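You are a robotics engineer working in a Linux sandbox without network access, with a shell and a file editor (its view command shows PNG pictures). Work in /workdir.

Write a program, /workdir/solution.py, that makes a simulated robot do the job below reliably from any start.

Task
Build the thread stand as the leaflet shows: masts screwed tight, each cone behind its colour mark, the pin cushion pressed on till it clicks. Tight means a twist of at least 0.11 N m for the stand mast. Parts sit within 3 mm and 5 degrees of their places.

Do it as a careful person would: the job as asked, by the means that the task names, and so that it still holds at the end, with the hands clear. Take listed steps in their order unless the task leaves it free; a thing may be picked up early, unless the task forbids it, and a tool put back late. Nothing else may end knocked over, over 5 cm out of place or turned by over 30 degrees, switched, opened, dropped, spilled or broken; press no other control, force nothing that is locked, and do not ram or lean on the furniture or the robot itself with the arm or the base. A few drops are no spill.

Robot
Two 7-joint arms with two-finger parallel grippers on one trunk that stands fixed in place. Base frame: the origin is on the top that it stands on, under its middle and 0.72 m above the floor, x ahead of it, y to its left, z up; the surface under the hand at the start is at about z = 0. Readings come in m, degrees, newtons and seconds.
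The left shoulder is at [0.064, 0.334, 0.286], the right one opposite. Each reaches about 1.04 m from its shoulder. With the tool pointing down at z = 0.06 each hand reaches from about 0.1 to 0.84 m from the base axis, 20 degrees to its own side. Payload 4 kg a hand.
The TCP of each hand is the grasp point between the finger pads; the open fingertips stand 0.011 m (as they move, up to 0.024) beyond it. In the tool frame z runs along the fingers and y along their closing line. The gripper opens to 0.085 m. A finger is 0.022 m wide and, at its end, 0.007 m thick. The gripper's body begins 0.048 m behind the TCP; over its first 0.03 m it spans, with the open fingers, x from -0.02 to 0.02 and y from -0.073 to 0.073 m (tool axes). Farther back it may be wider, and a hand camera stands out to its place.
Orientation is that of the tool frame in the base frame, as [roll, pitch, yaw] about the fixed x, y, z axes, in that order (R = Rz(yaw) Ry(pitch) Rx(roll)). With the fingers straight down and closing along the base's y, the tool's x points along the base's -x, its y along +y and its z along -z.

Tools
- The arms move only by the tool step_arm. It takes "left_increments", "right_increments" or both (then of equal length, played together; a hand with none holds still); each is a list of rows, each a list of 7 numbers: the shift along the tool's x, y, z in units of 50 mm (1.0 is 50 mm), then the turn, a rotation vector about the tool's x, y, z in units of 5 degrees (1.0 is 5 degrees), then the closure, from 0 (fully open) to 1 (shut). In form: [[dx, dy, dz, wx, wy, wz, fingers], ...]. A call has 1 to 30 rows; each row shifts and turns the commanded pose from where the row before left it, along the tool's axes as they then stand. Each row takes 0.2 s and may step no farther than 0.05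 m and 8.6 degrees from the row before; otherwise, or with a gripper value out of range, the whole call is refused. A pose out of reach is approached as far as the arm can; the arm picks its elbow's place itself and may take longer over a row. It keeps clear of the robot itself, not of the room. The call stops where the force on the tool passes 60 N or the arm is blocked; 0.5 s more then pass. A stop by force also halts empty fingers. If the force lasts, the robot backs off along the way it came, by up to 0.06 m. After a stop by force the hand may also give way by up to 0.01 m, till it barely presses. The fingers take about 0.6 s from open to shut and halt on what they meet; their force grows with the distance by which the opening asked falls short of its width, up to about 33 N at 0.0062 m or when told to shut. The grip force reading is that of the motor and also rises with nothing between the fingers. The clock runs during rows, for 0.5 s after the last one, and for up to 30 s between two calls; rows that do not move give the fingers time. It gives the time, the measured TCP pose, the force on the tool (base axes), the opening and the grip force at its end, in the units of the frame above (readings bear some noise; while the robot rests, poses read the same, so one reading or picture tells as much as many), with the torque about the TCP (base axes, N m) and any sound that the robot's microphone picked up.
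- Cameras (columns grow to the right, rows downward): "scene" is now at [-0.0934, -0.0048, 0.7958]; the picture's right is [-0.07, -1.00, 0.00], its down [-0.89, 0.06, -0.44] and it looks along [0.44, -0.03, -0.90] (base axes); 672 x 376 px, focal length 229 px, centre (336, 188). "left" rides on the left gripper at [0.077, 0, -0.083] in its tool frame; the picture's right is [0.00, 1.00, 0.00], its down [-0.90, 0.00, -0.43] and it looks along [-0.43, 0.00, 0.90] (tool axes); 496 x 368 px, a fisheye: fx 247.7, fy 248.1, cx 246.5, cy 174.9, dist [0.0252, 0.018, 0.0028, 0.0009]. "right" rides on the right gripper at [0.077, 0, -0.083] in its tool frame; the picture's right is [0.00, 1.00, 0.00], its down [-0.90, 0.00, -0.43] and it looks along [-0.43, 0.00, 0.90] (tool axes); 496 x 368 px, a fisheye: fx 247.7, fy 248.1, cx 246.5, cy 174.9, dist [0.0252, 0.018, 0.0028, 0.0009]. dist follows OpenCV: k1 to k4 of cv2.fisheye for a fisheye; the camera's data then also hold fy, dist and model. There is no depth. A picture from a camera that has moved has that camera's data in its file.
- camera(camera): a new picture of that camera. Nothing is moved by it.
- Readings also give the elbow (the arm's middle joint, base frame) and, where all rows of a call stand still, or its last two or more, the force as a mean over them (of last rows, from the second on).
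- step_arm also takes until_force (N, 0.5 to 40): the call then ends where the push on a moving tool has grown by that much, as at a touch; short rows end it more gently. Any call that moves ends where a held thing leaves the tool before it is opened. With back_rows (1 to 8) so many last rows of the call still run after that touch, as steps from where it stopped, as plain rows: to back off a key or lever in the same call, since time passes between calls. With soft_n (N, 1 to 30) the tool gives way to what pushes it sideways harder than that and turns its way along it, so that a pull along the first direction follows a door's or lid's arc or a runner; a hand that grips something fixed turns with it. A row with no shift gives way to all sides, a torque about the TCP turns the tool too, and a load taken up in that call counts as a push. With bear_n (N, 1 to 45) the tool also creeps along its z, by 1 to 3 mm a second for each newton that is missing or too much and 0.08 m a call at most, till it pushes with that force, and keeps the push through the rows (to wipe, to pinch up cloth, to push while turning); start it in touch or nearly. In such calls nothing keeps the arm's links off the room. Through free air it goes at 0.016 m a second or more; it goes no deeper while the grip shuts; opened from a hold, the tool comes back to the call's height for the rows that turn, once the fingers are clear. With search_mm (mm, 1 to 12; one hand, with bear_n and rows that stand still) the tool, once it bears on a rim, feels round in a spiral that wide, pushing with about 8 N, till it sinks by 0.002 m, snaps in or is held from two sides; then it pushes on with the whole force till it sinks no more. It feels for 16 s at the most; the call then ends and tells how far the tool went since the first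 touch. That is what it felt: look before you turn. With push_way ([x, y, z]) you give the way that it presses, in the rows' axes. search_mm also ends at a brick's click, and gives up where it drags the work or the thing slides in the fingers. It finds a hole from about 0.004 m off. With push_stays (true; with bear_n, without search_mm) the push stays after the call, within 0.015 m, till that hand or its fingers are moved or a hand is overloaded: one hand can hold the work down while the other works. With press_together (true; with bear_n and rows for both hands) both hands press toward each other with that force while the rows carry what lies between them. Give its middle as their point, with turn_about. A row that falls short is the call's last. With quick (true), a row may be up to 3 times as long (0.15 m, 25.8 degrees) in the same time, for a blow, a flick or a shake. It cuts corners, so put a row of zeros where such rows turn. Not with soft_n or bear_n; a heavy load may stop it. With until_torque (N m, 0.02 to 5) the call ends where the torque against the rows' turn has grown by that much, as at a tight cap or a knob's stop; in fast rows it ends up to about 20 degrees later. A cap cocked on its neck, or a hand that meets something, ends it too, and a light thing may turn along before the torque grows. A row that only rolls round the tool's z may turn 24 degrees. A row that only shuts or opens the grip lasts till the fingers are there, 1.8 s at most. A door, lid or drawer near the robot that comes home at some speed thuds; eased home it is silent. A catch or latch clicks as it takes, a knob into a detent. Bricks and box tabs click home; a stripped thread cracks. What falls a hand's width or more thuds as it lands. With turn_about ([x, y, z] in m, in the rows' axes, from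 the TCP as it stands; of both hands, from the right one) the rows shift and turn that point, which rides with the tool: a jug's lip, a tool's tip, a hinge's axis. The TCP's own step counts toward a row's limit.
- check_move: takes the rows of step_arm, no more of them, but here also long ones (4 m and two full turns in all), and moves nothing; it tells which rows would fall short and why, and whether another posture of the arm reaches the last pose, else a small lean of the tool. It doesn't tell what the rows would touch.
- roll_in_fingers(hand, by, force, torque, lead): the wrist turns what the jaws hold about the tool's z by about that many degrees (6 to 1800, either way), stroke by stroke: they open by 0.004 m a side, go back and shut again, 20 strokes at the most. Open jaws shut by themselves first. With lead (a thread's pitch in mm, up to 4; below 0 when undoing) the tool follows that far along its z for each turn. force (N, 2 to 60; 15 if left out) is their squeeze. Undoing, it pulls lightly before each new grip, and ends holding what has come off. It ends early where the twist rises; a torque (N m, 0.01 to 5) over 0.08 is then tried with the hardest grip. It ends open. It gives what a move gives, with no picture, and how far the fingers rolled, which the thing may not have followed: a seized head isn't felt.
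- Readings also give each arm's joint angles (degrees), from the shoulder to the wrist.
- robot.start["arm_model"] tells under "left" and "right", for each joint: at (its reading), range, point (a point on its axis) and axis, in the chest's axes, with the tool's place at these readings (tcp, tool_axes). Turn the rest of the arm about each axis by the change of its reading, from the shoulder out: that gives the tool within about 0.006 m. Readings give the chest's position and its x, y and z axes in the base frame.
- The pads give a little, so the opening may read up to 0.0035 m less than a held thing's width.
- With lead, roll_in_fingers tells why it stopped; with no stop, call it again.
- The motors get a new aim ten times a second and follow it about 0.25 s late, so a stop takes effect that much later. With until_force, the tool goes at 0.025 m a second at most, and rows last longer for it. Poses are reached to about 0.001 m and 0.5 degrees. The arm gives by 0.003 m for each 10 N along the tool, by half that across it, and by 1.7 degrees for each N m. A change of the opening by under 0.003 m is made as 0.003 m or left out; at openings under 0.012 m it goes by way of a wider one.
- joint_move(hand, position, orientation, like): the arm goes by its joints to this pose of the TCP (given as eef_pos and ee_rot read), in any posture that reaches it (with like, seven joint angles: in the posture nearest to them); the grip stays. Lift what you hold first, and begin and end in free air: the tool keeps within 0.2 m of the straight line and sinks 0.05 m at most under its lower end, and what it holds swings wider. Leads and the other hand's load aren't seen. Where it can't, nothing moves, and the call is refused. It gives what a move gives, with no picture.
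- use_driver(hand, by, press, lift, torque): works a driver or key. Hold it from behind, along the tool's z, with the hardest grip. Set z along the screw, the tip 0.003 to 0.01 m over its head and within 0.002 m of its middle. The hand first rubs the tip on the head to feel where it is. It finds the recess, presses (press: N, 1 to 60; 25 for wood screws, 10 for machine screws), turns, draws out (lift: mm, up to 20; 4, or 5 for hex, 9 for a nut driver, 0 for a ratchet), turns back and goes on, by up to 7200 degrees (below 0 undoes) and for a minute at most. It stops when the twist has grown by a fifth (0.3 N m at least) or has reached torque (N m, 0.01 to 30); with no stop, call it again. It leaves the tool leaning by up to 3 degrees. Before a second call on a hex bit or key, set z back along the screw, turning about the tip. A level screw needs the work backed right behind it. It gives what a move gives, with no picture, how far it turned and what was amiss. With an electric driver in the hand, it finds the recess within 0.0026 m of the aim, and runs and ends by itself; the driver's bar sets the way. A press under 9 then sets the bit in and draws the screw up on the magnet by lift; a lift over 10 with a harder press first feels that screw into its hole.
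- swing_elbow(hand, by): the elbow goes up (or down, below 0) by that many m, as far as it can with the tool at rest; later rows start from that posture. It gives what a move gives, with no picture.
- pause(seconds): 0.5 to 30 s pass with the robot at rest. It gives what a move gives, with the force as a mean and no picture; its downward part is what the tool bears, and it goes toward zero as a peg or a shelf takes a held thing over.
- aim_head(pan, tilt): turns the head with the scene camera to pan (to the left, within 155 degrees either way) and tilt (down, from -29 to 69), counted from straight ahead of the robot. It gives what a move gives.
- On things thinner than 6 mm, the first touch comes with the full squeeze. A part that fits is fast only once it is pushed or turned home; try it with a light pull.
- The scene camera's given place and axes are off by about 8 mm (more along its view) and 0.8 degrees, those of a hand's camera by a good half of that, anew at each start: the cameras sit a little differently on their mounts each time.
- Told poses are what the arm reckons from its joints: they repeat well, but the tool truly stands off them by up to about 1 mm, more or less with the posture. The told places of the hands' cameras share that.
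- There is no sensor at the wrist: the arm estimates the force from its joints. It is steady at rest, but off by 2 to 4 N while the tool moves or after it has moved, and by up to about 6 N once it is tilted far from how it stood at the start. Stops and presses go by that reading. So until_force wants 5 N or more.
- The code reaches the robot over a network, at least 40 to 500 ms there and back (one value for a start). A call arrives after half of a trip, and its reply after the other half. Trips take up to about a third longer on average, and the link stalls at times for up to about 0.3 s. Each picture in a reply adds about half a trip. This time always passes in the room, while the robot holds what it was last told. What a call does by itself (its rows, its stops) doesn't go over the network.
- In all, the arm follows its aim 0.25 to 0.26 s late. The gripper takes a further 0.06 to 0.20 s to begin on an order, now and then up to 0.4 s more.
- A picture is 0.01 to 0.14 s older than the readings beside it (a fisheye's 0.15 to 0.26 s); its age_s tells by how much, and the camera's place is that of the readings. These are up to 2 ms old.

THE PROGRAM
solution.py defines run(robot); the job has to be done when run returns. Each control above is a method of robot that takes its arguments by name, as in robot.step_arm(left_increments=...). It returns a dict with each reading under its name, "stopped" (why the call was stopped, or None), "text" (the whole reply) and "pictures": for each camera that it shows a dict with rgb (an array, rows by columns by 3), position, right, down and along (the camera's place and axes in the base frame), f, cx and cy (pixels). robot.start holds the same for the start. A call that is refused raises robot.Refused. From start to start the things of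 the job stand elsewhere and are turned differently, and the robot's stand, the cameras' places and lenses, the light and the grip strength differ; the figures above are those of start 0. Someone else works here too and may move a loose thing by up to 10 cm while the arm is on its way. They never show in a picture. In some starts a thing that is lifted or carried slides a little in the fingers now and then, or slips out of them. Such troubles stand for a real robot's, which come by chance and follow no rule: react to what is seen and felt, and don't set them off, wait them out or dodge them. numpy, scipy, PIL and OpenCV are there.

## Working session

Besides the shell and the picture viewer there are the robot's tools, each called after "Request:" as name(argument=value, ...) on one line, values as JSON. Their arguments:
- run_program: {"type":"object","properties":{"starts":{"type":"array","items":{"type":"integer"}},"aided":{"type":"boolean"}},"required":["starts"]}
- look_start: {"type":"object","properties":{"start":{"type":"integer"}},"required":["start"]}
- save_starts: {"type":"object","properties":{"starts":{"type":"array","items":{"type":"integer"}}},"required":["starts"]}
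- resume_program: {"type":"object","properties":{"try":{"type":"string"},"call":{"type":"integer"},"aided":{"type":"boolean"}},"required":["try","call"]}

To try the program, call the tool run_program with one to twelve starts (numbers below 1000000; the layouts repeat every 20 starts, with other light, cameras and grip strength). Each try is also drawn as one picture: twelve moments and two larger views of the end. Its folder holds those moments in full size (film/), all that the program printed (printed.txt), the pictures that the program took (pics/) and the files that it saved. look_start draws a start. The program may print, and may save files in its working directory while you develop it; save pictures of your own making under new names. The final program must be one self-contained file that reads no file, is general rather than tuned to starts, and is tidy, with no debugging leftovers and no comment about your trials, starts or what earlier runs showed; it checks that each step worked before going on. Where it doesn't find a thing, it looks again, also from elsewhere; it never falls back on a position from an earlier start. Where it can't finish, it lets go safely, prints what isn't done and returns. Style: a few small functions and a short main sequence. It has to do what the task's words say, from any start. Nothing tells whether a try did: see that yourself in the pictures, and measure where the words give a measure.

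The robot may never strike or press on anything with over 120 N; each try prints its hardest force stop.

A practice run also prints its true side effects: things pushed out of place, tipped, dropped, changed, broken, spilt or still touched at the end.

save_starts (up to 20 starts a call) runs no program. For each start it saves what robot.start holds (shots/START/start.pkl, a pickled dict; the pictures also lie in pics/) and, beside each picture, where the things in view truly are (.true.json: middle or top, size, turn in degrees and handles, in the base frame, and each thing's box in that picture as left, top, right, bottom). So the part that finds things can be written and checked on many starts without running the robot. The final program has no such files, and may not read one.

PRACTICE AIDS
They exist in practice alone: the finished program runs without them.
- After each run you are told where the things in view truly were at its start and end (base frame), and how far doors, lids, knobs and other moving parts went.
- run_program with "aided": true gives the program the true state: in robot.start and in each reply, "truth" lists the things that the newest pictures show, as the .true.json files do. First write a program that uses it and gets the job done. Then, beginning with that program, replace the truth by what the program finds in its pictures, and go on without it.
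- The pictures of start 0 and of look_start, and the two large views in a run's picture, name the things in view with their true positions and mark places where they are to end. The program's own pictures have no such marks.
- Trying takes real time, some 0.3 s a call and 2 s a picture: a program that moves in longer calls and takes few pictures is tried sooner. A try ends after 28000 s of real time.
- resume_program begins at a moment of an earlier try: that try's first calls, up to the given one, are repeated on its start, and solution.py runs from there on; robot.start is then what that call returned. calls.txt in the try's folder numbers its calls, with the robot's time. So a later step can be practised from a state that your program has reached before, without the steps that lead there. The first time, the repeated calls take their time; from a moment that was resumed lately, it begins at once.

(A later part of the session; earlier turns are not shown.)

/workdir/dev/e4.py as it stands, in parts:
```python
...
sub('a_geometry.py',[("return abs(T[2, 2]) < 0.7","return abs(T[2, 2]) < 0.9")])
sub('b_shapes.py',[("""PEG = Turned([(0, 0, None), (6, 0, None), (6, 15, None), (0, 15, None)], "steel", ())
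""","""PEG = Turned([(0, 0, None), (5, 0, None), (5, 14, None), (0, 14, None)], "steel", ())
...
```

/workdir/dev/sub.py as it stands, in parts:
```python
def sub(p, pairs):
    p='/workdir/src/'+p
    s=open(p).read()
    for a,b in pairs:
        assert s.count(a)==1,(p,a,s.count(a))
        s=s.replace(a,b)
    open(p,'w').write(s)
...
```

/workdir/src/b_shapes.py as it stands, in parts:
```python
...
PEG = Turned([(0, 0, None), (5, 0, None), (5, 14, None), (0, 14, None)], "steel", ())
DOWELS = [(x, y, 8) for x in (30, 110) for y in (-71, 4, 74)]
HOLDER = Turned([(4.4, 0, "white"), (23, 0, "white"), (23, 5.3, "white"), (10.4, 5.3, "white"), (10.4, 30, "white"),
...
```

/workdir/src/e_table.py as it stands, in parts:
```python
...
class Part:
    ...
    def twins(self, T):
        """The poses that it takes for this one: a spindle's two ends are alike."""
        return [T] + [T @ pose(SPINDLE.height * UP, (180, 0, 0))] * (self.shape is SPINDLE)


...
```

```bash
cd /workdir && cat src/e_table.py
```

```text
# ---------------------------------------------------------------- the parts and the table

class Part:
    """A part of the stand: its seat on the base, how deep it goes on, and where it is gripped (all in mm).

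    A hold is a width and the height of the fingertips. The first one serves to seat it, the others only to free it.
    """

    def __init__(self, name, shape, seat, depth, *holds):
        self.name, self.shape, self.seat = name, shape, pose(np.array(seat) * MM)
        self.depth, self.holds = depth * MM, np.array(holds) * MM
        self.spins = range(0, 360, 180 if shape is BAR else 10)
        self.T, self.trace = None, None
        self.racked = self.doubted = self.placed = self.done = False

    @property
    def looks(self):
        """The shape that shows of it."""
        return SUNK_SPINDLE if self.shape is SPINDLE and (self.racked or self.placed) else self.shape

    def grasp(self, lean=0, hold=0, spare=18 * MM):
        """A grasp on it that leans about the line along which the fingers close."""
        width, low = self.holds[hold]
        sin, cos = abs(np.sin(np.radians(lean))), np.cos(np.radians(lean))
        tool = pose((low + 0.011 * sin + 0.008 * abs(cos)) * UP, (0, lean, 0)) @ DOWN
        effort = (min(abs(lean), 60) / 25) ** 2 + 2 * bool(hold) + 4 * (spare < 0.01)
        effort += np.inf if self.shape is HOLDER and abs(lean) > 90 and not hold else 0
        seating = min(lean / 10 + 2, 0) ** 2 + max(lean / 5 - 2, 0) if -35 < lean < 25 and not hold else np.inf
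        return Grasp(tool @ pose((0.008 - fingertip(width)) * UP), width, width + spare, effort, seating)

    def cramped_grasps(self):
        """Further grasps for a part that lies close to others: elsewhere along it, opened less, or end to end."""
        holds, spares, length = range(len(self.holds)), (18 * MM, 7 * MM), self.shape.height
        grasps = [self.grasp(*way) for way in itertools.product((-120, -90, -60, 60, 90, 120), holds, spares)]
        for side, spare in itertools.product((-90, 90) if length < 0.8 * STROKE else (), spares):
            tool = pose(length / 2 * UP, (side, 0, 0)) @ pose((0.008 - fingertip(length)) * UP)
            grasps.append(Grasp(tool, length, length + spare, 14))
        return grasps

    def spun(self, T, like):
        """One of its poses, turned about its axis to come nearest to another."""
        M = T[:3, :3].T @ like[:3, :3]
        spin = np.degrees(np.arctan2(M[1, 0] - M[0, 1], M[0, 0] + M[1, 1]))
        return T @ yawed(180 * round(spin / 180) if self.shape is BAR else spin)

    def twins(self, T):
        """The poses that it takes for this one: a spindle's two ends are alike."""
        return [T] + [T @ pose(SPINDLE.height * UP, (180, 0, 0))] * (self.shape is SPINDLE)


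def parts_list(marks):
    """The parts in the leaflet's order, given the colours of the marks."""
    return ([Part("mast", MAST, (x, 60, 24), 7, (22, 92), (11, 65), (11, 35), (25, 0)) for x in (-120, 120)]
            + [Part("spindle", SPINDLE, (x, 0, 6), 14, (8, 33), (8, 19), (8, 44)) for x in HOLES]
            + [Part("cone holder", HOLDER, (x, 0, 20), 46, (21, 9), (46, -8)) for x in HOLES]
            + [Part("thimble", THIMBLE, (72, -58, 20), 16, (18, 5))]
            + [Part("pin cushion", CUSHION, (-72, -58, 20), 10, (37, 6))]
            + [Part(f"{mark} cone", CONES[mark], (x, 0, 25), 41, (38.5, 31), (43, 8), (36, 47))
               for x, mark in zip(HOLES, marks)]
            + [Part("guide bar", BAR, (0, 60, 146), 12, (22, -4))])


def read_marks(views, base):
    """The threads' colours in the order of the marks on the base."""
    hues = []
    for x in HOLES:
        spots = apply(base, box((x - 12, x + 12), (-36, -32), (20, 20), 4) * MM)
        pixels = [(view, view.project(spots)[None]) for view in views]
        hues.append(np.median(np.vstack([sample(view.colour, uv)[sample(view.open, uv) > 0.9] for view, uv in pixels]), 0))
    return min(itertools.permutations(THREADS),
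               key=lambda order: sum(norm(hue[1:] - PAINT[thread][1:3]) ** 2 for hue, thread in zip(hues, order)))


def level(T):
    """The nearest pose that stands flat on the table."""
    return pose((*T[:2, 3], 0), np.degrees(np.arctan2(T[1, 0], T[0, 0])) * UP)


class Table:
    """What stands where."""

    def __init__(self, arms):
        self.base, self.parts, self.trays, self.racks, self.misses = np.eye(4), [], [], [], []
        self.clutter = np.float32(CELLS[..., 0] > 0.625)
        for foot in [arm.shoulder for arm in arms] + [np.zeros(3)]:
            self.clutter[norm(CELLS[..., :2] - foot[:2]) < 0.055] = 1

    def where(self, part):
        return self.base @ part.seat if part.placed else part.T

    def things(self, but=None):
        """Shapes and poses of the things about, without one part and those that it is stacked with."""
        own = None if but is None else self.where(but)
        things = [(part.shape, self.where(part)) for part in self.parts if part is not but and self.where(part) is not None]
        return self.racks + [(shape, T) for shape, T in things
                             if own is None or lies(own) or norm((T - own)[:2, 3]) > 0.01]

    def floor(self):
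        return relief(self.trays + [(BASE, self.base)])

    def heights(self, but=None):
        return np.maximum(relief(self.things(but)), self.clutter)

    def obstacles(self, but=None):
        """The heights of the things about, with the pegs on the base and on the cones' tray."""
        pegs = [self.base @ part.seat for part in self.parts if part.shape in (MAST, THIMBLE, CUSHION)]
        pegs += [T @ pose(np.multiply(dowel, MM)) for _, T in self.trays[1:] for dowel in DOWELS]
        return np.maximum(self.heights(but), relief([(PEG, T) for T in pegs]))

    def airspace(self):
        """The heights to pass over, with room to spare round all but the robot's own columns."""
        heights = np.maximum(self.obstacles(), self.floor())
        return np.maximum(heights, cv2.dilate(heights * (heights < 1), disc(0.015)))

    def unhidden(self, view, point=None, but=None):
        """A view without what other things hide, of those in front of a point."""
        far = np.inf if point is None else norm(point - view.eye)
        pieces = [apply(T, piece) for shape, T in self.things(but) for piece in shape.pieces]
        return view.behind([piece for piece in pieces if norm(piece.mean(0) - view.eye) < far])

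    def facing(self, views, part, T):
        """These views without what hides a part at a pose."""
        return [self.unhidden(view, apply(T, part.shape.core.mean(0)), but=part) for view in views]

    def furnish(self, scene, close, wide):
        """Takes in what stays as it is: trays, rack, clutter, and the marks that tell which parts are wanted."""
        flat = np.zeros_like(self.clutter)
        self.trays = [(TRAY, level(find(TRAY, views, flat, side * CELLS[..., 1] > 0.05, 0.2)[1]))
                      for side, views in zip((1, -1), wide)]
        self.clutter = np.maximum(self.clutter, clutter([scene] + sum(close + wide, []), self.floor()))
        self.parts = parts_list(read_marks(sum(close, []), self.base))
        self.seek(self.parts[-1], wide)
        self.racks = [(RACK, find(RACK, wide[0], self.floor(), self.heights() == 0)[1])]
        if self.parts[-1].T is not None:
            self.racks += [(BLOCK, self.parts[-1].T @ pose((x, 0, -BLOCK.height))) for x in (-0.07, 0.07)]
        for part, x in zip(self.parts[2:6], (-0.105, -0.035, 0.035, 0.105)):
            part.racked, part.T = True, refine(SUNK_SPINDLE, pose(apply(self.racks[0][1], (x, 0, 0))), wide[0])

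    def layers(self, part):
        """The height maps that a loose part may rest on, each with the zone where it may."""
        floor, heights = self.floor(), self.heights(but=part)
        free = cv2.dilate(heights, disc(CELL)) == 0
        if part.shape is BAR:
            return (floor + BLOCK.height, free), (floor, free)
        return (floor, free), (np.maximum(floor, heights), ~free & (heights < floor + 0.016))

    def seek(self, part, sights):
        """Looks for a loose part in one set of views after another; places far from its last trace, or where it was
        missed, count for less."""
        odds, best = np.ones_like(self.clutter), (0.04, None)
        if part.trace is not None:
            odds /= 1 + (norm(CELLS[..., :2] - part.trace[:2]) / 0.22) ** 4
        for point in [point for shape, point in self.misses if shape is part.shape]:
            odds[norm(CELLS[..., :2] - point[:2]) < 0.025] *= 0.6
        sights = [[self.unhidden(view) for view in views] for views in sights[::1 if part.shape in (BAR, HOLDER, SPINDLE) else -1]]
        for (floor, zone), views in itertools.product(self.layers(part), sights):
            if best[0] < 0.35:
                best = max(best, find(part.shape, views, floor, zone * odds), key=score_of)
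        part.T, part.racked, part.doubted = best[1], False, part.doubted or best[0] < 0.35
        dbg('found', part.name, round(best[0], 2), *([] if part.T is None else [middle_of(part.shape, part.T).round(4), tilt_of(part.T[:3, 2]).round()]))

    def locate(self, part, views):
        """The score and the pose of a loose part in close views, whether it rests flat or leans on something."""
        shape, middle, views = part.shape, middle_of(part.shape, part.T), self.facing(views, part, part.T)
        near = norm(CELLS[..., :2] - middle[:2]) < 0.03
        found = [find(shape, views, floor, zone & near, 1) for floor, zone in self.layers(part)]
        floor, tops = cv2.erode(self.floor(), disc(CELL)), cv2.dilate(np.maximum(self.floor(), self.obstacles(part)), disc(CELL))
        for T in leanings(shape, middle, views):
            amiss = max(sunk(apply(T, shape.points), floor), -sunk(apply(T, shape.points), tops), 0)
            found.append((0.85 * agreement(shape, T, views)[0] / (1 + (amiss / 0.008) ** 2), T))
        return max(found, key=score_of)

    def forget(self, part):
        """Has a part looked for anew, first of all near where it was last known to be."""
        part.trace = self.where(part)[:3, 3] if part.trace is None else part.trace
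        part.T, part.placed, part.done = None, False, False

    def miss(self, part, why):
        """Notes that a part is not to be had where it was thought to be."""
        self.misses.append((part.shape, apply(part.T, part.shape.core.mean(0))))
        self.forget(part)
        raise Gone(why)

    def covered(self, part):
        return part.placed and any(other.placed and norm((other.seat - part.seat)[:2, 3]) < MM
                                   for other in self.parts[self.parts.index(part) + 1:])

    def recheck(self, part, sights):
        """Forgets a part's place if no set of views shows it there; one that was being set may have stuck on its way down."""
        T, unsure = self.where(part), part.placed and not part.done and part.shape is not MAST
        moves = grid(*[(-1.5 * MM, 0, 1.5 * MM)] * 2, np.arange(0, unsure * part.depth + MM, 3 * MM))
        scores = np.max([agreement(part.looks, T, self.facing(views, part, T), moves, unsure) for views in sights], 0)
        dbg('   still', part.name, part.placed, part.done, round(scores.max(), 2), moves[scores.argmax()] / MM)
        if scores.max() < (0.32 if unsure else 0.17):
            self.forget(part)
        elif moves[scores.argmax(), 2] > 4 * MM:
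            part.T, part.placed = pose(moves[scores.argmax()]) @ T, False

    def update(self, sights):
        """Checks that each part is where it is thought to be, and looks for those that are not."""
        for part in self.parts:
            fast = part.done and part.shape in (MAST, CUSHION)
            if self.where(part) is not None and not fast and not self.covered(part):
                self.recheck(part, sights)
        for part in sorted(self.parts, key=lambda part: -part.shape.radius):
            if self.where(part) is None:
                self.seek(part, sights)

    def spots(self, shape):
        """Poses in which a shape can be put down, upright, tipped or lying, at free places all over the table."""
        floor, heights = self.floor(), self.obstacles()
        flat = (heights == 0) & (cv2.dilate(floor, disc(CELL)) == floor) & (floor < BASE.height / 2)
        room = np.minimum(ndimage.distance_transform_edt(flat) * 2, ndimage.distance_transform_edt(heights == 0)) * CELL
        places = (CELLS + floor[..., None] * UP).reshape(-1, 3)
        places = [places[np.argmax(room.clip(0, 0.08) - 0.3 * norm(CELLS - aim))] for aim in grid((0.25, 0.42), (-0.24, -0.08, 0.08, 0.24), [0])]
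        rests = shape.rests[0][:1] + [T for ring in (shape.tipped, shape.rests[-1]) for T in ring[::len(ring) // 9 + 1] if lies(T)]
        poses = [pose(place) @ rest for place in places for rest in rests]
        heights = cv2.dilate(np.maximum(heights, floor), disc(0.005))
        return [T for T in poses if sunk(apply(T, shape.points), heights) < MM]


MARGINS = ((0, np.inf), (0.0025, 12), (0.005, 6), (0.01, 3), (0.015, 1), (0.025, 0.4))


class Judge:
    """Rates grasps on a part, by the arm's ease, the hand's room and earlier trouble there."""

    def __init__(self, table, part):
        self.table, self.part, self.seat = table, part, table.base @ part.seat
        self.floor, self.heights = cv2.dilate(table.floor(), disc(CELL)), table.obstacles(but=part)
        self.maps = [[(cv2.dilate(np.where(heights > 0, heights + margin, -1), disc(margin)), cost) for margin, cost in MARGINS]
                     + [(self.floor, np.inf)]
                     for heights in (self.heights, self.heights * (norm(CELLS[..., :2] - self.seat[:2, 3]) > 0.026))]

    def raised(self, T, grasp):
        """The tool's pose for a grasp, raised till the fingertips clear the floor, within what still grips."""
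        tool = T @ grasp.tool
        most = abs(tool[2, :3]) @ (0.011, 0, 0.008) - 2 * MM
        return lifted(tool, np.clip(sunk(apply(tool, grasp.tips), self.floor) + MM, 0, most))

    def cost(self, arm, T, grasp):
        tool = T @ grasp.tool
        cost = max(arm.strain(tool), arm.strain(lifted(tool, 0.12))) + (tool[2, 1] / 0.25) ** 2
        if cost < np.inf:
            points = apply(self.raised(T, grasp), grasp.cloud)
            cells, maps = cells_of(points), self.maps[int(norm((T - self.seat)[:2, 3]) < 5 * MM)]
            cost += sum(fine for heights, fine in maps if (heights[cells] > points[:, 2]).any())
            cost += sum(12 * np.exp(-norm((tool - bad)[:2, 3]) / 0.04 - ((tool - bad)[:3, :3] ** 2).sum()) for bad in arm.shunned)
        return cost + grasp.effort

    def best(self, arm, T, grasp):
        """The cost of a grasp on the part at this pose for its best spin, and the part's pose with that spin."""
        if lies(T):
            way = np.arctan2(grasp.tool[1, 2], grasp.tool[0, 2])
            poses = [T @ yawed(np.degrees(np.arctan2(-T[2, 1], -T[2, 0]) - way) + roll)
                     for T in self.part.twins(T) for roll in (0, -20, 20)]
        else:
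            poses = [T @ yawed(spin) for spin in self.part.spins]
        costs = np.array([self.cost(arm, T, grasp) for T in poses])
        costs += 0.2 * sum((np.roll(costs, k) - grasp.effort).clip(0, 6) for k in (-1, 1)) * (len(costs) > 6)
        return costs.min(), poses[costs.argmin()]

    def plan(self, arms):
        """How to take the part: the arm, the part's pose, the grasp, and where to put it down first, if anywhere."""
        part = self.part
        plain, leaning = ([part.grasp(lean) for lean in range(-most, most + 1, 10)] for most in (30, 140))
        for grasps, enough in ((plain, 9), (leaning, 45), (leaning + part.cramped_grasps(), np.inf)):
            ways, stops = list(itertools.product(arms, grasps)), [self.seat] + self.table.spots(part.shape) * (grasps is not plain)
            here, *costs = np.array([[self.best(arm, T, grasp)[0] for arm, grasp in ways] for T in [part.T] + stops])
            places, sides = np.array(stops)[:, :3, 3], np.array([arm.side for arm, _ in ways])
            costs = costs + np.vstack([[grasp.seating for _, grasp in ways], np.outer(-15 * places[1:, 1], sides).clip(0)])
            legs = (costs[:, None] + costs).min(-1) + 10 * norm(places[:, None] - places) + 8
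            onward = np.r_[0, (np.minimum(legs[0], (legs + legs[0]).min(1)) + 10 * norm(places - part.T[:3, 3]))[1:]]
            totals = here + costs + onward[:, None] + (-15 * part.T[1, 3] * sides).clip(0)
            if totals.min() < enough:
                stop, way = np.unravel_index(totals.argmin(), totals.shape)
                arm, grasp = ways[way]
                T = self.best(arm, part.T, grasp)[1]
                dbg('   plan', arm.name, round(tilt_of(-grasp.tool[:3, 2])[1]), 'stop', stop, *np.round([totals.min(), here[way], costs[stop][way]], 1), stops[stop][:3, 3].round(3), tilt_of(stops[stop][:3, 2]).round(), 'w', grasp.width, grasp.gape)
                return arm, T, grasp.moved(inverse(T) @ self.raised(T, grasp)), stops[stop] if stop else None
        self.table.miss(part, f"no hand can take the {part.name} to its seat")

    def viewpoints(self, arms, point):
        """An arm, and three tool poses from which its camera sees a point closely and from different sides."""
        looks = [Grasp(DOWN @ pose((-0.015, 0, -back)), STROKE, STROKE, 25 * back) for back in (0.07, 0.11, 0.16)]
        ways = [(pose(point, tilt) @ yawed(yaw), look, norm(tilt) / 25) for tilt in [0 * UP, *circle(25, 0, 6)]
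                for yaw in range(0, 360, 30) for look in looks]
        rays = np.array([apply(T @ look.tool, EYE) - point for T, look, _ in ways])
        hidden = [3 * (sunk(point + np.outer(np.linspace(0.1, 1, 30), ray), self.heights) > 0) for ray in rays]
        rays, tours = rays / norm(rays)[:, None], []
        for arm in arms:
            costs, total, tools = np.add([self.cost(arm, T, look) + effort for T, look, effort in ways], hidden), 0, []
            for _ in range(3):
                total, (T, look, _) = total + costs.min(), ways[costs.argmin()]
                tools.append(T @ look.tool)
                costs += 8 * np.exp(-(norm(rays - rays[costs.argmin()]) / 0.6) ** 2)
            tours.append((total, arm, sorted(tools, key=lambda tool: arm.split(tool)[6])))
        total, arm, tools = min(tours, key=score_of)
        if total == np.inf:
            self.table.miss(self.part, f"no hand can look at the {self.part.name}")
        return arm, tools
```

```bash
cd /workdir && cat src/f_job.py dev/logwrap.py
```

```text
# ---------------------------------------------------------------- the work

OVERVIEW = ((0.33, 0.14, 0.28, 45), (0.42, 0.3, 0.26, 90), (0.26, 0.3, 0.26, 90), (0.28, 0.3, 0.28, 180),
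            (0.42, 0.38, 0.28, 180), (0.33, 0.46, 0.33, 135))
OUTSKIRTS = ((0.22, 0.1, 0.3, 30), (0.3, 0.15, 0.33, 160), (0.45, 0.35, 0.33, 120), (0.3, 0.32, 0.33, 45),
             (0.35, 0.55, 0.33, 180), (0.2, 0.6, 0.33, 135))
RESTING, ASIDE = 25, 135
THREAD, TIGHT = 1680, 0.09


class Builder:
    """Does the steps of the job with both arms, one at a time."""

    def __init__(self, robot):
        self.robot, self.arms = robot, [Arm(robot, "left"), Arm(robot, "right")]
        self.table, self.hub, self.first = Table(self.arms), None, {}

    def park(self, arm, bearing=RESTING):
        """Takes a hand out of the way, and unwinds its arm there."""
        if arm.parked != bearing:
            arm.travel(arm.rest(bearing), self.table.airspace())
            if arm.wound > 20:
                arm.jump(arm.rest(bearing))
            arm.parked = bearing

    def travel(self, arm, goal):
        """Takes a hand to a pose, once the other is out of its way."""
        other = self.arms[arm is self.arms[0]]
        if arm.parked:
            self.park(arm)
        if other.parked != ASIDE:
            self.park(other)
        self.park(other, ASIDE if norm(goal[:2, 3] - other.shoulder[:2]) < 0.16 else RESTING)
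        try:
            arm.travel(goal, self.table.airspace())
        except OutOfReach:
            self.park(arm)
            arm.travel(goal, self.table.airspace())

    def easiest(self, part, T, grasp):
        """The arm that best reaches a grasp on a pose, and that pose with the best spin."""
        judge = Judge(self.table, part)
        options = [(arm, *judge.best(arm, T, grasp)) for arm in self.arms]
        arm, cost, T = min(options, key=lambda option: option[1] + 2 * bool(option[0].parked))
        if cost == np.inf:
            raise Trouble(f"no hand has room over the {part.name}")
        return arm, T

    # -------- looking

    def look(self, arm, spots):
        """Views from some places (x, y, z and the yaw toward the arm's own side), with what is new brought out."""
        views = []
        for x, y, z, yaw in spots:
            self.travel(arm, pose((x, y, z), yaw * arm.side * UP) @ DOWN)
            view = arm.view()
            view.plain, view.spot = view, (x, y, z, yaw * arm.side)
            views.append(view.since(self.first[view.spot]) if view.spot in self.first else view)
        return views

    def round_base(self, arm):
        x, y = max(self.hub[0], 0.26), self.hub[1]
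        return self.look(arm, [(x, y + shift * arm.side, z, yaw) for shift, z, yaw in
                               ((-0.05, 0.21, 200), (0.04, 0.23, 135), (-0.05, 0.21, 70), (0.04, 0.23, 5))])

    def overview(self, arm, spots):
        return self.look(arm, [(x, y * arm.side, z, yaw) for x, y, z, yaw in spots])

    def first_survey(self):
        """Calibrates the hands' cameras on the base, and finds the trays and the parts."""
        table, close, wide = self.table, [], []
        for arm in self.arms:
            arm.jump(arm.rest(RESTING))
            arm.parked = RESTING
        self.robot.aim_head(pan=0, tilt=64)
        scene = View(self.robot.camera(camera="scene")["pictures"]["scene"], np.zeros(6))
        middle = (abs(CELLS[..., 0] - 0.3) < 0.2) & (abs(CELLS[..., 1]) < 0.35)
        table.base = search(BASE, sum(BASE.rests, []), [scene], np.zeros(middle.shape), middle)[0][1]
        self.hub = table.base[:2, 3]
        for arm in self.arms:
            close.append(self.round_base(arm))
            score, table.base = calibrate(close[-1], table.base)
            dbg('calibrated', arm.name, round(score, 2), arm.mount.round(4), table.base[:2, 3])
            if score < 0.4:
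                raise Trouble("the base is not found")
            wide.append(self.overview(arm, OVERVIEW))
        table.furnish(scene, close, wide)
        table.update(wide)
        self.first = {view.spot: table.unhidden(view) for view in sum(close + wide, [])}

    def survey(self, thorough):
        """Looks the table over for where the base and the parts now are."""
        table = self.table
        if not table.parts:
            return self.first_survey()
        close, far, wide = zip(*[(self.round_base(arm), self.overview(arm, OUTSKIRTS * thorough), self.overview(arm, OVERVIEW))
                                 for arm in self.arms])
        views = [view.plain for view in sum(close, [])]
        near = norm(CELLS - table.base[:3, 3]) < 0.15
        moved = find(BASE, views, np.zeros(near.shape), near)[1]
        moved = moved @ yawed(180 * (moved[:3, 0] @ table.base[:3, 0] < 0))
        table.base = max((refine(BASE, T, views) for T in (table.base, moved)), key=lambda T: agreement(BASE, T, views)[0])
        table.base = level(table.base)
        dbg('base', table.base[:2, 3], agreement(BASE, table.base, views).round(2))
        table.update([views for views in (far[0], wide[0], close[0], close[1], wide[1], far[1]) if views])

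    def sight_base(self, view):
        """The base's pose in a close view."""
        view = self.table.unhidden(view)
        base = fit(BASE, self.table.base, [view], (0.005, 0.005, 0.0015, 0.2, 0.2, 2), reaches=(10, 8, 6, 4, 3, 2, 2, 1.5, 1, 1))
        score = agreement(BASE, base, [view], by_paint=False)[0]
        dbg('   base', round(score, 2), ((base - self.table.base)[:3, 3] / MM).round(1))
        if score < 0.3:
            raise Trouble("the base is not where it was")
        self.table.base = level(base)
        return base

    def sight_loose(self, arm, part):
        """Corrects the pose of a standing part by a close view."""
        views, moves = self.table.facing([arm.view()], part, part.T), grid(*[np.arange(-12, 12.1) * MM] * 2, [0])
        scores = agreement(part.looks, part.T, views, moves, False) * (1 - 10 * norm(moves))
        T = refine(part.looks, pose(moves[scores.argmax()]) @ part.T, views)
        score = agreement(part.looks, T, views, by_paint=False)[0]
        dbg('   sharpen', part.name, round(score, 2), ((T - part.T)[:3, 3] / MM).round(1), tilt_of(T[:3, 2]).round(1))
        note('sharpen', part, arm, T)
        if score < 0.25:
            self.table.miss(part, f"the {part.name} is not where it was seen")
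        part.T = part.spun(T, part.T)

    def inspect(self, part):
        """Looks closely at a loose part from three sides, for its exact place and for which end is which."""
        arm, tools = Judge(self.table, part).viewpoints(self.arms, middle_of(part.shape, part.T))
        arm.grip(STROKE)
        views = []
        for tool in tools:
            self.travel(arm, tool)
            views.append(arm.view())
        score, T = self.table.locate(part, views)
        dbg('   inspect', part.name, round(score, 2), (middle_of(part.shape, T) / MM).round(1), ((middle_of(part.shape, T) - middle_of(part.shape, part.T)) / MM).round(1), tilt_of(T[:3, 2]).round(1))
        note('inspect', part, arm, T, table=self.table)
        if score < (0.2 if part.shape is SPINDLE else 0.13):
            self.table.miss(part, f"the {part.name} is not where it was seen")
        part.T, part.doubted = max(part.twins(T), key=lambda T: T[2, 2]), False

    def sight_held(self, arm, part):
        """Looks at the held part and at the base; gives the part's seat, and the tool's pose that puts it there."""
        if arm.empty():
            raise Gone(f"the {part.name} has slipped out of the fingers")
        view, start = arm.view(), arm.tool @ arm.hold
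        reaches = (8, 6, 4, 3, 2, 2, 1.5, 1, 1)
        T = fit(part.shape, start, [view], (0.0015, 0.0015, 0.004, 0.5, 2, 0.3), start, reaches=reaches)
        if abs((inverse(start) @ T)[2, 3]) < 2 * MM:
            T = fit(part.shape, start, [view], (0.0015, 0.0015, 0.0003, 0.5, 1, 0.3), start, reaches=reaches)
        base = self.sight_base(view.behind([apply(T, piece) for piece in part.shape.pieces]))
        seat = part.spun(pose(apply(base, part.seat[:3, 3])) @ yawed(turn_of(self.table.base)[2]), T)
        change = inverse(start) @ T
        dbg('   align', part.name, 'score', agreement(part.shape, T, [view], by_paint=False).round(2),
            'hold change', (change[:3, 3] / MM).round(1), turn_of(change).round(1), 'off', ((T - seat)[:3, 3] / MM).round(1), 'base z', round(base[2, 3] / MM, 1))
        note('align', part, arm, T, base)
        return seat @ inverse(T) @ arm.tool

    def sight_seated(self, arm, part):
        """Checks in a close view that a part sits in its place."""
        view = arm.view()
        seat = self.sight_base(view) @ part.seat
        views = self.table.facing([view], part, seat)
        T = fit(part.looks, seat, views, (0.002, 0.002, 0.003, 2, 2, 1))
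        score = agreement(part.looks, T, views, by_paint=False)[0]
        dbg('   check', part.name, round(score, 2), ((T - seat)[:3, 3] / MM).round(1), turn_of(T @ inverse(seat)).round(1))
        note('check', part, arm, T, self.table.base)
        if score < 0.25 or norm((T - seat)[:3, 3]) > 5 * MM:
            part.T, part.placed = seat, part.shape is MAST
            raise Trouble(f"the {part.name} does not sit in its place")

    # -------- handling

    def hover(self, arm, part, T, grasp):
        """Takes the open hand to just over a grasp on a part at this pose."""
        arm.grip(grasp.gape)
        rise = apply(T, part.shape.points)[:, 2].max() + 0.02 - apply(T @ grasp.tool, grasp.cloud)[:, 2].min()
        self.travel(arm, lifted(T @ grasp.tool, max(rise, 0)))

    def straddle(self, arm, part, goal, back=0):
        """Lowers the open fingers round a part; the last `back` metres go along the fingers."""
        behind = goal @ pose(-back * UP)
        touched = arm.follow(line(arm.aim, behind, 5 * MM) + line(behind, goal, 5 * MM), until_force=10)
        if touched and norm((arm.tool - goal)[:3, 3]) > 4 * MM:
            raise Trouble(f"the fingers met something at the {part.name}")

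    def pick(self, arm, part, grasp):
        if arm.wound > 60:
            self.park(arm)
        back = 0.035 * lies(part.T)
        self.hover(arm, part, part.T, grasp.moved(grasp.tool @ pose(-back * UP)))
        if not back:
            self.sight_loose(arm, part)
            arm.move(lifted(part.T @ grasp.tool, (arm.aim - part.T @ grasp.tool)[2, 3] - 0.012))
        self.straddle(arm, part, part.T @ grasp.tool, back)
        arm.grip(0)
        if abs(arm.opening - grasp.width) > 5 * MM:
            raise Trouble(f"the fingers missed the {part.name}")
        hold = inverse(arm.tool) @ part.T
        hold[1, 3] -= apply(hold, grasp.tool[2, 3] * UP)[1]
        arm.held, arm.grasp = part, grasp.moved(inverse(hold))
        arm.move(lifted(arm.aim, 0.03), 0.008)
        part.T, part.racked = None, False

    def release(self, arm):
        """Opens the hand, and takes it up clear of what it held."""
        part, arm.held = arm.held, None
        arm.grip(arm.grasp.gape)
        self.withdraw(arm, part)

    def withdraw(self, arm, part):
        top = apply(self.table.where(part), part.shape.points)[:, 2].max()
        arm.move(lifted(arm.aim, top + 0.02 - apply(arm.aim, hand(arm.opening))[:, 2].min()))

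    def over(self, arm, T, height):
        """Carries the held part to a height over a pose; gives the tool's pose with the part there."""
        cost, T = Judge(self.table, arm.held).best(arm, T, arm.grasp)
        if cost == np.inf:
            raise Trouble(f"the hand has no room to put the {arm.held.name} there")
        self.travel(arm, lifted(T @ arm.grasp.tool, height))
        return T @ arm.grasp.tool

    def put_down(self, arm, T):
        """Lowers the held part to a pose till it touches, and lets it go."""
        goal = self.over(arm, T, 0.02)
        for force in (6, 8):
            if (arm.tool - goal)[2, 3] > 2 * MM:
                arm.feel(lifted(goal, -0.012), 2 * MM, force)
        dbg('   put', arm.held.name, 'short', round((arm.tool - goal)[2, 3] / MM, 1), arm.force)
        arm.held.T, arm.held.trace = goal @ arm.hold, T[:3, 3]
        self.release(arm)

    def insert(self, arm, part):
        """Sets the held part on its seat, by sight and, where that falls short, by feel."""
        hover, slack = part.depth + 6 * MM, 0.45 * min(part.depth, 0.014)
        self.over(arm, self.table.base @ part.seat, hover + 0.025)
        goal = self.sight_held(arm, part)
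        for attempt in range(3):
            if arm.feel(lifted(goal, hover), 5 * MM, 15):
                raise Trouble(f"something is in the way of the {part.name}")
            goal = self.sight_held(arm, part)
            arm.move(lifted(goal, hover - 2 * MM))
            arm.feel(lifted(goal, -5 * MM), 2 * MM, 6)
            dbg('   insert', part.name, 'short', round((arm.tool - goal)[2, 3] / MM, 1), ((arm.tool - goal)[:2, 3] / MM).round(1), arm.force)
            if (arm.tool - goal)[2, 3] > slack and attempt:
                arm.grope(3 * MM * attempt)
                arm.feel(lifted(arm.aim, -(arm.tool - goal)[2, 3] - 5 * MM), 2 * MM, 6)
                dbg('   groped', part.name, 'short', round((arm.tool - goal)[2, 3] / MM, 1), ((arm.tool - goal)[:2, 3] / MM).round(1), arm.force)
            arm.view(); note('inserted', part, arm, arm.tool @ arm.hold)
            if (arm.tool - goal)[2, 3] < slack:
                part.placed, part.trace = True, None
                self.release(arm)
                return self.sight_seated(arm, part)
            arm.move(lifted(arm.aim, (goal - arm.aim)[2, 3] + hover), 0.008)
        raise Trouble(f"the {part.name} does not go on its seat")

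    def screw(self, part):
        """Turns a mast down its stud, stroke by stroke, till the twist shows that it is tight."""
        judge, grasp, options = Judge(self.table, part), part.grasp(), []
        for arm in self.arms:
            costs = [judge.cost(arm, self.table.where(part) @ yawed(spin), grasp) for spin in part.spins]
            for first, count in itertools.product(range(36), (12, 9, 6)):
                options.append((max(costs[first - k] for k in range(count + 1)) + 18 / count + bool(arm.parked),
                                arm, yawed(10 * first), 10 * count))
        cost, arm, spin, stroke = min(options, key=score_of)
        dbg('   screw', arm.name, stroke, cost)
        if cost == np.inf:
            raise Trouble("no hand has room to turn the mast")
        self.hover(arm, part, self.table.where(part) @ spin, grasp)
        self.sight_seated(arm, part)
        start, twists = self.table.where(part) @ spin @ grasp.tool, []
        self.straddle(arm, part, start)
        for turned in range(stroke, 2 * THREAD, stroke):
            arm.closure = 1.0
            arm.glide([start] * 5 + line(start, start @ yawed(stroke), 0.01))
            twist = arm.twist
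            arm.grip(grasp.width + 8 * MM)
            twists.append(twist - arm.twist)
            dbg('   stroke', turned, round(twist - arm.twist, 3))
            if turned > THREAD and np.mean(twists[-3:]) > TIGHT:
                break
            arm.move(start)
        else:
            raise Trouble("the mast does not get tight")
        part.seat[2, 3] = BASE.height
        arm.grip(grasp.gape)
        self.withdraw(arm, part)
        self.sight_seated(arm, part)

    def press(self, part):
        """Presses the pin cushion with the shut fingers, harder and harder, till it clicks."""
        fist = Grasp(pose((part.shape.height + fingertip(0)) * UP) @ DOWN, 0, 0)
        arm, T = self.easiest(part, self.table.where(part), fist)
        self.hover(arm, part, T, fist)
        arm.feel(lifted(T @ fist.tool, -0.01), 2 * MM, 6)
        for _ in range(16):
            if "snap" in arm.heard or norm(arm.force) > 52 or arm.follow([lifted(arm.aim, -2.5 * MM)]):
                break
            dbg('   press', arm.tool[2, 3], arm.force, arm.heard)
        arm.move(lifted(arm.aim, 0.06))
        arm.grip(part.grasp().gape)
        self.sight_seated(arm, part)
        if not any("snap" in arm.heard for arm in self.arms):
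            raise Trouble("the pin cushion does not click")

    def fetch(self, part):
        """Takes a part in a grasp with which it can go on its seat; if need be, it is first put down another way."""
        if part.T is None:
            raise Trouble(f"the {part.name} is not found")
        for _ in range(4):
            if lies(part.T) or part.doubted and not part.racked:
                self.inspect(part)
            arm, part.T, grasp, stop = Judge(self.table, part).plan(self.arms)
            self.pick(arm, part, grasp)
            if stop is None:
                return arm
            self.put_down(arm, stop)
        raise Trouble(f"no grasp takes the {part.name} to its seat")

    def install(self, part):
        dbg('== ', part.name)
        if part.placed:
            arm, T = self.easiest(part, self.table.where(part), part.grasp())
            self.hover(arm, part, T, part.grasp())
            self.sight_seated(arm, part)
        else:
            for arm in self.arms:
                arm.heard = ""
            self.insert(self.fetch(part), part)
        if part.shape is MAST:
            self.screw(part)
        if part.shape is CUSHION:
            self.press(part)
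        part.done = True

    def let_go(self):
        """Gets both hands free and clear: what they hold is put down."""
        for arm in self.arms:
            part = arm.held
            if part and arm.empty():
                arm.held, part.trace = None, arm.tool[:3, 3]
                part.placed = norm((arm.tool @ arm.hold - self.table.base @ part.seat)[:2, 3]) < 0.02
            if arm.held:
                judge = Judge(self.table, part)
                self.put_down(arm, min(self.table.spots(part.shape), key=lambda T: judge.best(arm, T, arm.grasp)[0] + 5 * lies(T)))
            elif not arm.parked:
                arm.grip(min(arm.opening + 0.015, STROKE))
                arm.move(lifted(arm.aim, max(0.2 - arm.aim[2, 3], 0)))
            self.park(arm)
            arm.grip(STROKE)

    def attempt(self, step, *arguments):
        """Tries a step and tells whether it worked; a pose that gave trouble is shunned from then on."""
        try:
            step(*arguments)
            return True
        except (Trouble, self.robot.Refused) as trouble:
            print("Trouble:", trouble)
            for arm in self.arms:
                if not arm.parked and not isinstance(trouble, Gone):
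                    arm.shunned.append(arm.goal)
            return False

    def to_do(self):
        return [part for part in self.table.parts if not part.done]


def run(robot):
    builder, setbacks = Builder(robot), 0
    for _ in range(40):
        if builder.attempt(builder.survey, setbacks > 2):
            if not builder.to_do():
                return print("The thread stand is built.")
            for part in builder.to_do():
                if not builder.attempt(builder.install, part):
                    part.doubted = True
                    break
                setbacks = 0
        setbacks += 1
        builder.attempt(builder.let_go)
        if setbacks > 6:
            break
    print("Not done:", ", ".join(part.name for part in builder.to_do()) or "the whole stand")


# ---- development wrapper
import pickle as _pickle, time as _time
_run = run
_out = open('dev.txt', 'w')
_print = print
def dbg(*a, **k): _print(*a, file=_out, flush=True, **k)
def print(*a):
    dbg(*a)
    if a[0] != 'Trouble:': _print(*a)
_notes = []
def _state(t):
    return dict(base=t.base.copy(), trays=[T for _, T in t.trays], racks=[T for _, T in t.racks], clutter=np.float16(t.clutter), parts=[(p.name, p.T, p.racked, p.placed, p.done, p.seat.copy()) for p in t.parts])
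def note(what, part, arm, T, base=None, table=None):
    _notes.append(dict(table=table and _state(table), index=_B.table.parts.index(part), what=what, name=part.name, arm=arm.name, T=T.copy(), base=None if base is None else base.copy(), seat=part.seat.copy(), tool=arm.tool.copy(), mount=arm.mount.copy(), i=len(_p.log) - 1))
_rng = np.random.default_rng(int(_time.time() * 1000) % 100000)
_dropped = []
def _drop(s, k):
    key = next(iter(k)); h = key.split('_')[0]; rows = k[key]; arm = [a for a in _B.arms if a.name == h][0]
    if not arm.held or len(k) > 1 or arm.held in _dropped or len(rows) < 12 or norm(np.sum(rows, 0)[:2]) < 1.5: return
    if not any(x in arm.held.name for x in _WHICH): return
    _dropped.append(arm.held)
    if _rng.random() > _DROP: return
    n = int(_rng.integers(4, len(rows) - 3)); c = max(1 - (arm.grasp.width + 0.02) / STROKE, 0)
    s._r.step_arm(**{key: rows[:n] + [r[:6] + [c] for r in rows[n:n + 3]]})
    r = dict(s._r.step_arm(**{key: [[0] * 6 + [1.0]]}))
    r['stopped'] = 'the held thing left the tool'; r['text'] += '\nINJECTED: the held thing left the tool'
    return r
_surveys = []
_update, _view = Table.update, Arm.view
def _new_view(self):
    v = _view(self); v.i = len(_p.log) - 1; return v
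def _new_update(self, sights):
    _surveys.append(dict(sights=[[(v.i, v.mount.copy()) for v in vs] for vs in sights], **_state(self)))
    _update(self, sights)
Table.update, Arm.view = _new_update, _new_view
_init = Builder.__init__
def _new_init(self, robot):
    global _B
    _B = self; _init(self, robot)
Builder.__init__ = _new_init
_attempt, _fails = Builder.attempt, {}
def _new_attempt(self, step, *a):
    ok = _attempt(self, step, *a)
    if not ok and step.__name__ == 'install' and _DROP:
        _fails[a[0]] = _fails.get(a[0], 0) + 1
        if _fails[a[0]] >= 5:
            print('GAVE UP', a[0].name); _attempt(self, self.let_go); raise _Stop
    return ok
class _Stop(Exception): pass
Builder.attempt = _new_attempt
class _Proxy:
    def __init__(s, robot):
        s._r, s.start, s.Refused, s.log, s.n = robot, robot.start, robot.Refused, [('start', {}, robot.start)], 0
    def __getattr__(s, name):
        def call(**k):
            t = _time.time()
            try:
                r = _drop(s, k) if name == 'step_arm' and _DROP else None
                r = r or getattr(s._r, name)(**k)
            except s.Refused as e:
                s.log.append((name, k, str(e))); dbg('   # REFUSED', name, e); raise
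            s.n += 1
            s.log.append((name, k, dict(r)))
            h = k.get('hand') or ('left' if 'left_increments' in k else 'right' if 'right_increments' in k else None)
            keys = ('clock', 'left_', 'right_', 'chest', 'head pan', 'stopped', 'left joints', 'right joints')
            extra = [l for l in r['text'].split('\n') if l and not l.startswith(keys)]
            if h and name != 'check_move':
                dbg('   #%d %s %s t=%s %s %s F%s T%s o=%s g=%s j=%s %s %s %s (%.1fs)' % (s.n, name, h, r.get('clock'), r.get(h + '_eef_pos'), r.get(h + '_ee_rot'), r.get(h + '_ft_force'), r.get(h + '_ft_torque'), r.get(h + '_opening'), r.get(h + '_gripper_force'), [round(j) for j in r.get(h + '_joint angles', [])], {a: (b if 'incr' not in a else len(b)) for a, b in k.items() if a not in ('hand', 'like')}, r['stopped'] or '', extra or '', _time.time() - t))
            else:
                dbg('   #%d %s %s %s (%.1fs)' % (s.n, name, k.get('camera', ''), extra if name != 'camera' else '', _time.time() - t))
            return r
        return call
def run(robot):
    global _p
    p = _p = _Proxy(robot)
    try:
        _run(p)
    except _Stop:
        pass
    finally:
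        for _, _, r in p.log:
            if isinstance(r, dict) and r.get('pictures'):
                r['pictures'] = {n: dict(c, rgb=cv2.imencode('.png', np.ascontiguousarray(c['rgb']))[1]) for n, c in r['pictures'].items()}
        _pickle.dump([(a, b, c if isinstance(c, str) else dict(c)) for a, b, c in p.log], open('log.pkl', 'wb'))
        _pickle.dump(_surveys, open('surveys.pkl', 'wb'))
        _pickle.dump(_notes, open('notes.pkl', 'wb'))
```

```bash
cd /workdir && cat dev/sub.py dev/t22.py dev/sum.py && ls runs | tail -30 && cat dev/names.py
```

```text
def sub(p, pairs):
    p='/workdir/src/'+p
    s=open(p).read()
    for a,b in pairs:
        assert s.count(a)==1,(p,a,s.count(a))
        s=s.replace(a,b)
    open(p,'w').write(s)
def cut(p, start, end, new):
    p='/workdir/src/'+p
    s=open(p).read(); assert s.count(start)==1,(start,s.count(start)); i=s.index(start); j=s.index(end,i+1) if end else len(s)
    open(p,'w').write(s[:i]+new+s[j:])
from sv import *
for d,k,T in (('017_start20',1,(260.76,-425.72,16.74,-56,73)),('017_start3',1,(299.88,-63.08,23.99,-89,-16)),('017_start3',2,(289.52,39.28,4.04,89,-14)),('017_start6',1,(393.66,62.23,20.52,-98,24))):
    R=Run(d); t=R.table(k); p=[p for p in t.parts if not p.done][0]; p.placed=False
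    p.T=pose(np.array(T[:3])*MM,(*T[3:],0))@pose(-p.shape.height/2*UP)
    t0=time.time(); J=Judge(t,p); arm,tools=J.viewpoints(R.arms,middle_of(p.shape,p.T)); print(d,p.name,arm.name,np.unique([(T[:3,3]*100).round() for T in t.spots(p.shape) if not lies(T)],axis=0).tolist())
    t0=time.time(); J.plan(R.arms); print(round(time.time()-t0,1))
    t0=time.time(); sc,TT=t.locate(p,R.sights(k)[2][:3]); print('locate',round(sc,2),middle_of(p.shape,TT)*1000,tilt_of(TT[:3,2]),len(p.shape.attitudes),round(time.time()-t0,1))
"""one line per attempt; -t: only those with trouble or recovery"""
import sys,re
only='-t' in sys.argv
for d in [a for a in sys.argv[1:] if a!='-t']:
    print('#####',d); lines=['']; name=''
    for l in open('/workdir/runs/'+d+'/dev.txt'):
        l=l.rstrip(); w=l.split()
        if l.startswith('   #') or not w or w[0] in('option','align','base','still','stroke'): continue
        l=re.sub(r'\s+',' ',l).replace('[ ','[').replace(' ]',']').replace('. ',' ').replace('.]',']')
        g=re.findall(r'\[([^\]]*)\]',l); r=lambda s:','.join('%d'%round(float(x)) for x in s.split()); sc=re.search(r' (\d\.\d+|0|1) ',l+' ')
        if w[0]=='==': lines.append(l[3:].replace('cone holder','holder')+':'); continue
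        elif w[0]=='plan': a=' <%s%s%s %d%s>'%(w[1][0],w[2],(' lie' if g[1]!='0 0 0' else ' up') if w[4]!='0' else '',float(w[5]),' w%d+%d'%(1000*float(w[-2]),1000*(float(w[-1])-float(w[-2]))+.5) if w[4]!='0' else '')
        elif w[0]=='sharpen': a=' S'+sc.group(1)[1:]+('['+r(g[0])+']' if max(abs(float(x)) for x in g[0].split())>3 else '')
        elif w[0]=='inspect': a=' N%s[%s|%s]'%(sc.group(1)[1:],r(g[0]),r(g[2])[:-2])
        elif w[0] in('insert','groped','put'): a=' '+w[0][0].upper()+r(re.search(r'short (\S+)',l).group(1))
        elif w[0]=='check': a=' C'+sc.group(1)[1:]
        elif w[0]=='screw': a=' screw %s%s'%(w[1][0],w[2])
        elif w[0]=='press': a='!' if 'snap' in l else ''
        elif w[0]=='found': a=' '+sc.group(1)[1:] if len(lines)==1 else ' F:%s %s[%s]'%(w[2 if w[2][0].isalpha() else 1][:4],sc.group(1)[1:],r(' '.join(str(1000*float(x)) for x in g[0].split())) if g else '')
        elif w[0]=='calibrated': a=' cal'+w[2][1:]
        elif 'slipped' in l: a=' SLIP'
        else: a=' **'+l.replace('Trouble: ','')[:70]+'**'
        lines[-1]+=a
    for l in lines:
        if not only or re.search(r'\*\*|SLIP| N\.| N0|G-?\d|I-?\d+ I|^ cal',l): print(l)
010_start23
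010_start25
010_start26
010_start27
010_start29
010_start30
010_start32
010_start33
010_start35
010_start36
011_start11
011_start4
012_start11
012_start4
013_start0
013_start10
013_start17
013_start4
014_start10
015_start0
015_start17
016_start0
017_start1
017_start2
017_start20
017_start3
017_start5
017_start6
018_start7
018_start8
"""undefined globals, unused globals, unknown attributes"""
import sys, dis, builtins, types, re, ast
src=open(sys.argv[1] if len(sys.argv)>1 else '/workdir/solution.py').read(); ns={}
code=compile(src,'s','exec'); exec(code,ns); used=set()
def walk(c):
    for i in dis.get_instructions(c):
        if i.opname in('LOAD_GLOBAL','LOAD_NAME'):
            used.add(i.argval)
            if i.opname=='LOAD_GLOBAL' and i.argval not in ns and not hasattr(builtins,i.argval) and not i.argval.startswith('_'): print('undefined',i.argval,c.co_name)
    for k in c.co_consts:
        if isinstance(k,types.CodeType): walk(k)
walk(code); print('unused',[n for n in ns if n not in used and not n.startswith('_')])
t=ast.parse(src); defs={n.name for n in ast.walk(t) if isinstance(n,ast.FunctionDef)}|{n.attr for n in ast.walk(t) if isinstance(n,ast.Attribute) and isinstance(n.ctx,ast.Store)}
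loads={(n.attr) for n in ast.walk(t) if isinstance(n,ast.Attribute) and isinstance(n.ctx,ast.Load)}
for n in ast.walk(t):
    if isinstance(n,ast.Attribute) and isinstance(n.value,ast.Name) and n.value.id in('self','arm','part','table','judge','builder','view','shape') and n.attr not in defs: print('attr?',n.value.id,n.attr,n.lineno)
print('never read',[d for d in defs if d not in loads and d not in used and not d.startswith('_')])
```

```bash
cd /workdir/dev && python3 - <<'E'
from sub import *
sub('b_shapes.py',[("DOWELS = [(x, y, 8) for x in (30, 110) for y in (-71, 4, 74)]","DOWELS = ((30, 74, 8), (110, 74, 8))")])
sub('f_job.py',[("        part.T, part.doubted = max(part.twins(T), key=lambda T: T[2, 2]), False\n","        part.T, part.doubted = max(part.twins(T), key=lambda T: T[2, 2]), False\n        part.trace = None if score > 0.4 else part.trace\n")])
E
cd /workdir && ./build.sh 1 spindle && python3 dev/names.py && cd dev && OMP_NUM_THREADS=1 timeout 560 python3 t22.py
```

```text
unused []
never read ['call']
017_start20 thimble right [[20.0, 33.0, 0.0], [21.0, -1.0, 0.0], [25.0, -8.0, 0.0], [41.0, -7.0, 0.0], [41.0, -2.0, 0.0], [45.0, -22.0, 0.0], [53.0, 24.0, 0.0]]
   plan right 60 stop 5 59.1 32.3 11.4 [ 0.26 -0.08  0.  ] [-21. -21.   0.] w 0.018000000000000002 0.025
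36.2
locate 0.29 [ 260.84 -426.18   16.61] [-62.68  67.35   0.  ] 372 3.6
017_start3 spindle left [[11.0, 20.0, 0.0], [22.0, 2.0, 0.0], [23.0, 3.0, 0.0], [31.0, -21.0, 0.0], [41.0, -20.0, 0.0], [41.0, 3.0, 0.0], [43.0, -6.0, 0.0], [53.0, 23.0, 0.0]]
   plan right 40 stop 56 30.5 13.4 4.8 [0.41 0.04 0.  ] [0. 0. 0.] w 0.008 0.026000000000000002
15.0
locate 0.39 [299.83 -61.81  23.97] [88.48 16.49  0.  ] 583 5.3
017_start3 spindle right [[11.0, 20.0, 0.0], [20.0, 2.0, 0.0], [20.0, 4.0, 0.0], [31.0, -21.0, 0.0], [41.0, -20.0, 0.0], [41.0, 3.0, 0.0], [43.0, -6.0, 0.0], [53.0, 23.0, 0.0]]
   plan right 60 stop 56 32.8 7.5 9.0 [0.41 0.04 0.  ] [0. 0. 0.] w 0.008 0.026000000000000002
15.1
locate 0.37 [291.2   37.73   4.06] [ 89.15 -12.37   0.  ] 583 5.2
017_start6 mast left [[25.0, -17.0, 0.0], [29.0, 8.0, 0.0], [31.0, 8.0, 0.0], [31.0, 9.0, 0.0], [52.0, 27.0, 0.0], [53.0, -34.0, 0.0]]
   plan left -90 stop 14 35.0 10.8 9.6 [0.52 0.27 0.  ] [0. 0. 0.] w 0.022 0.04
7.1
locate 0.27 [392.46  63.44  20.63] [-97.84  24.52   0.  ] 1030 17.8
```

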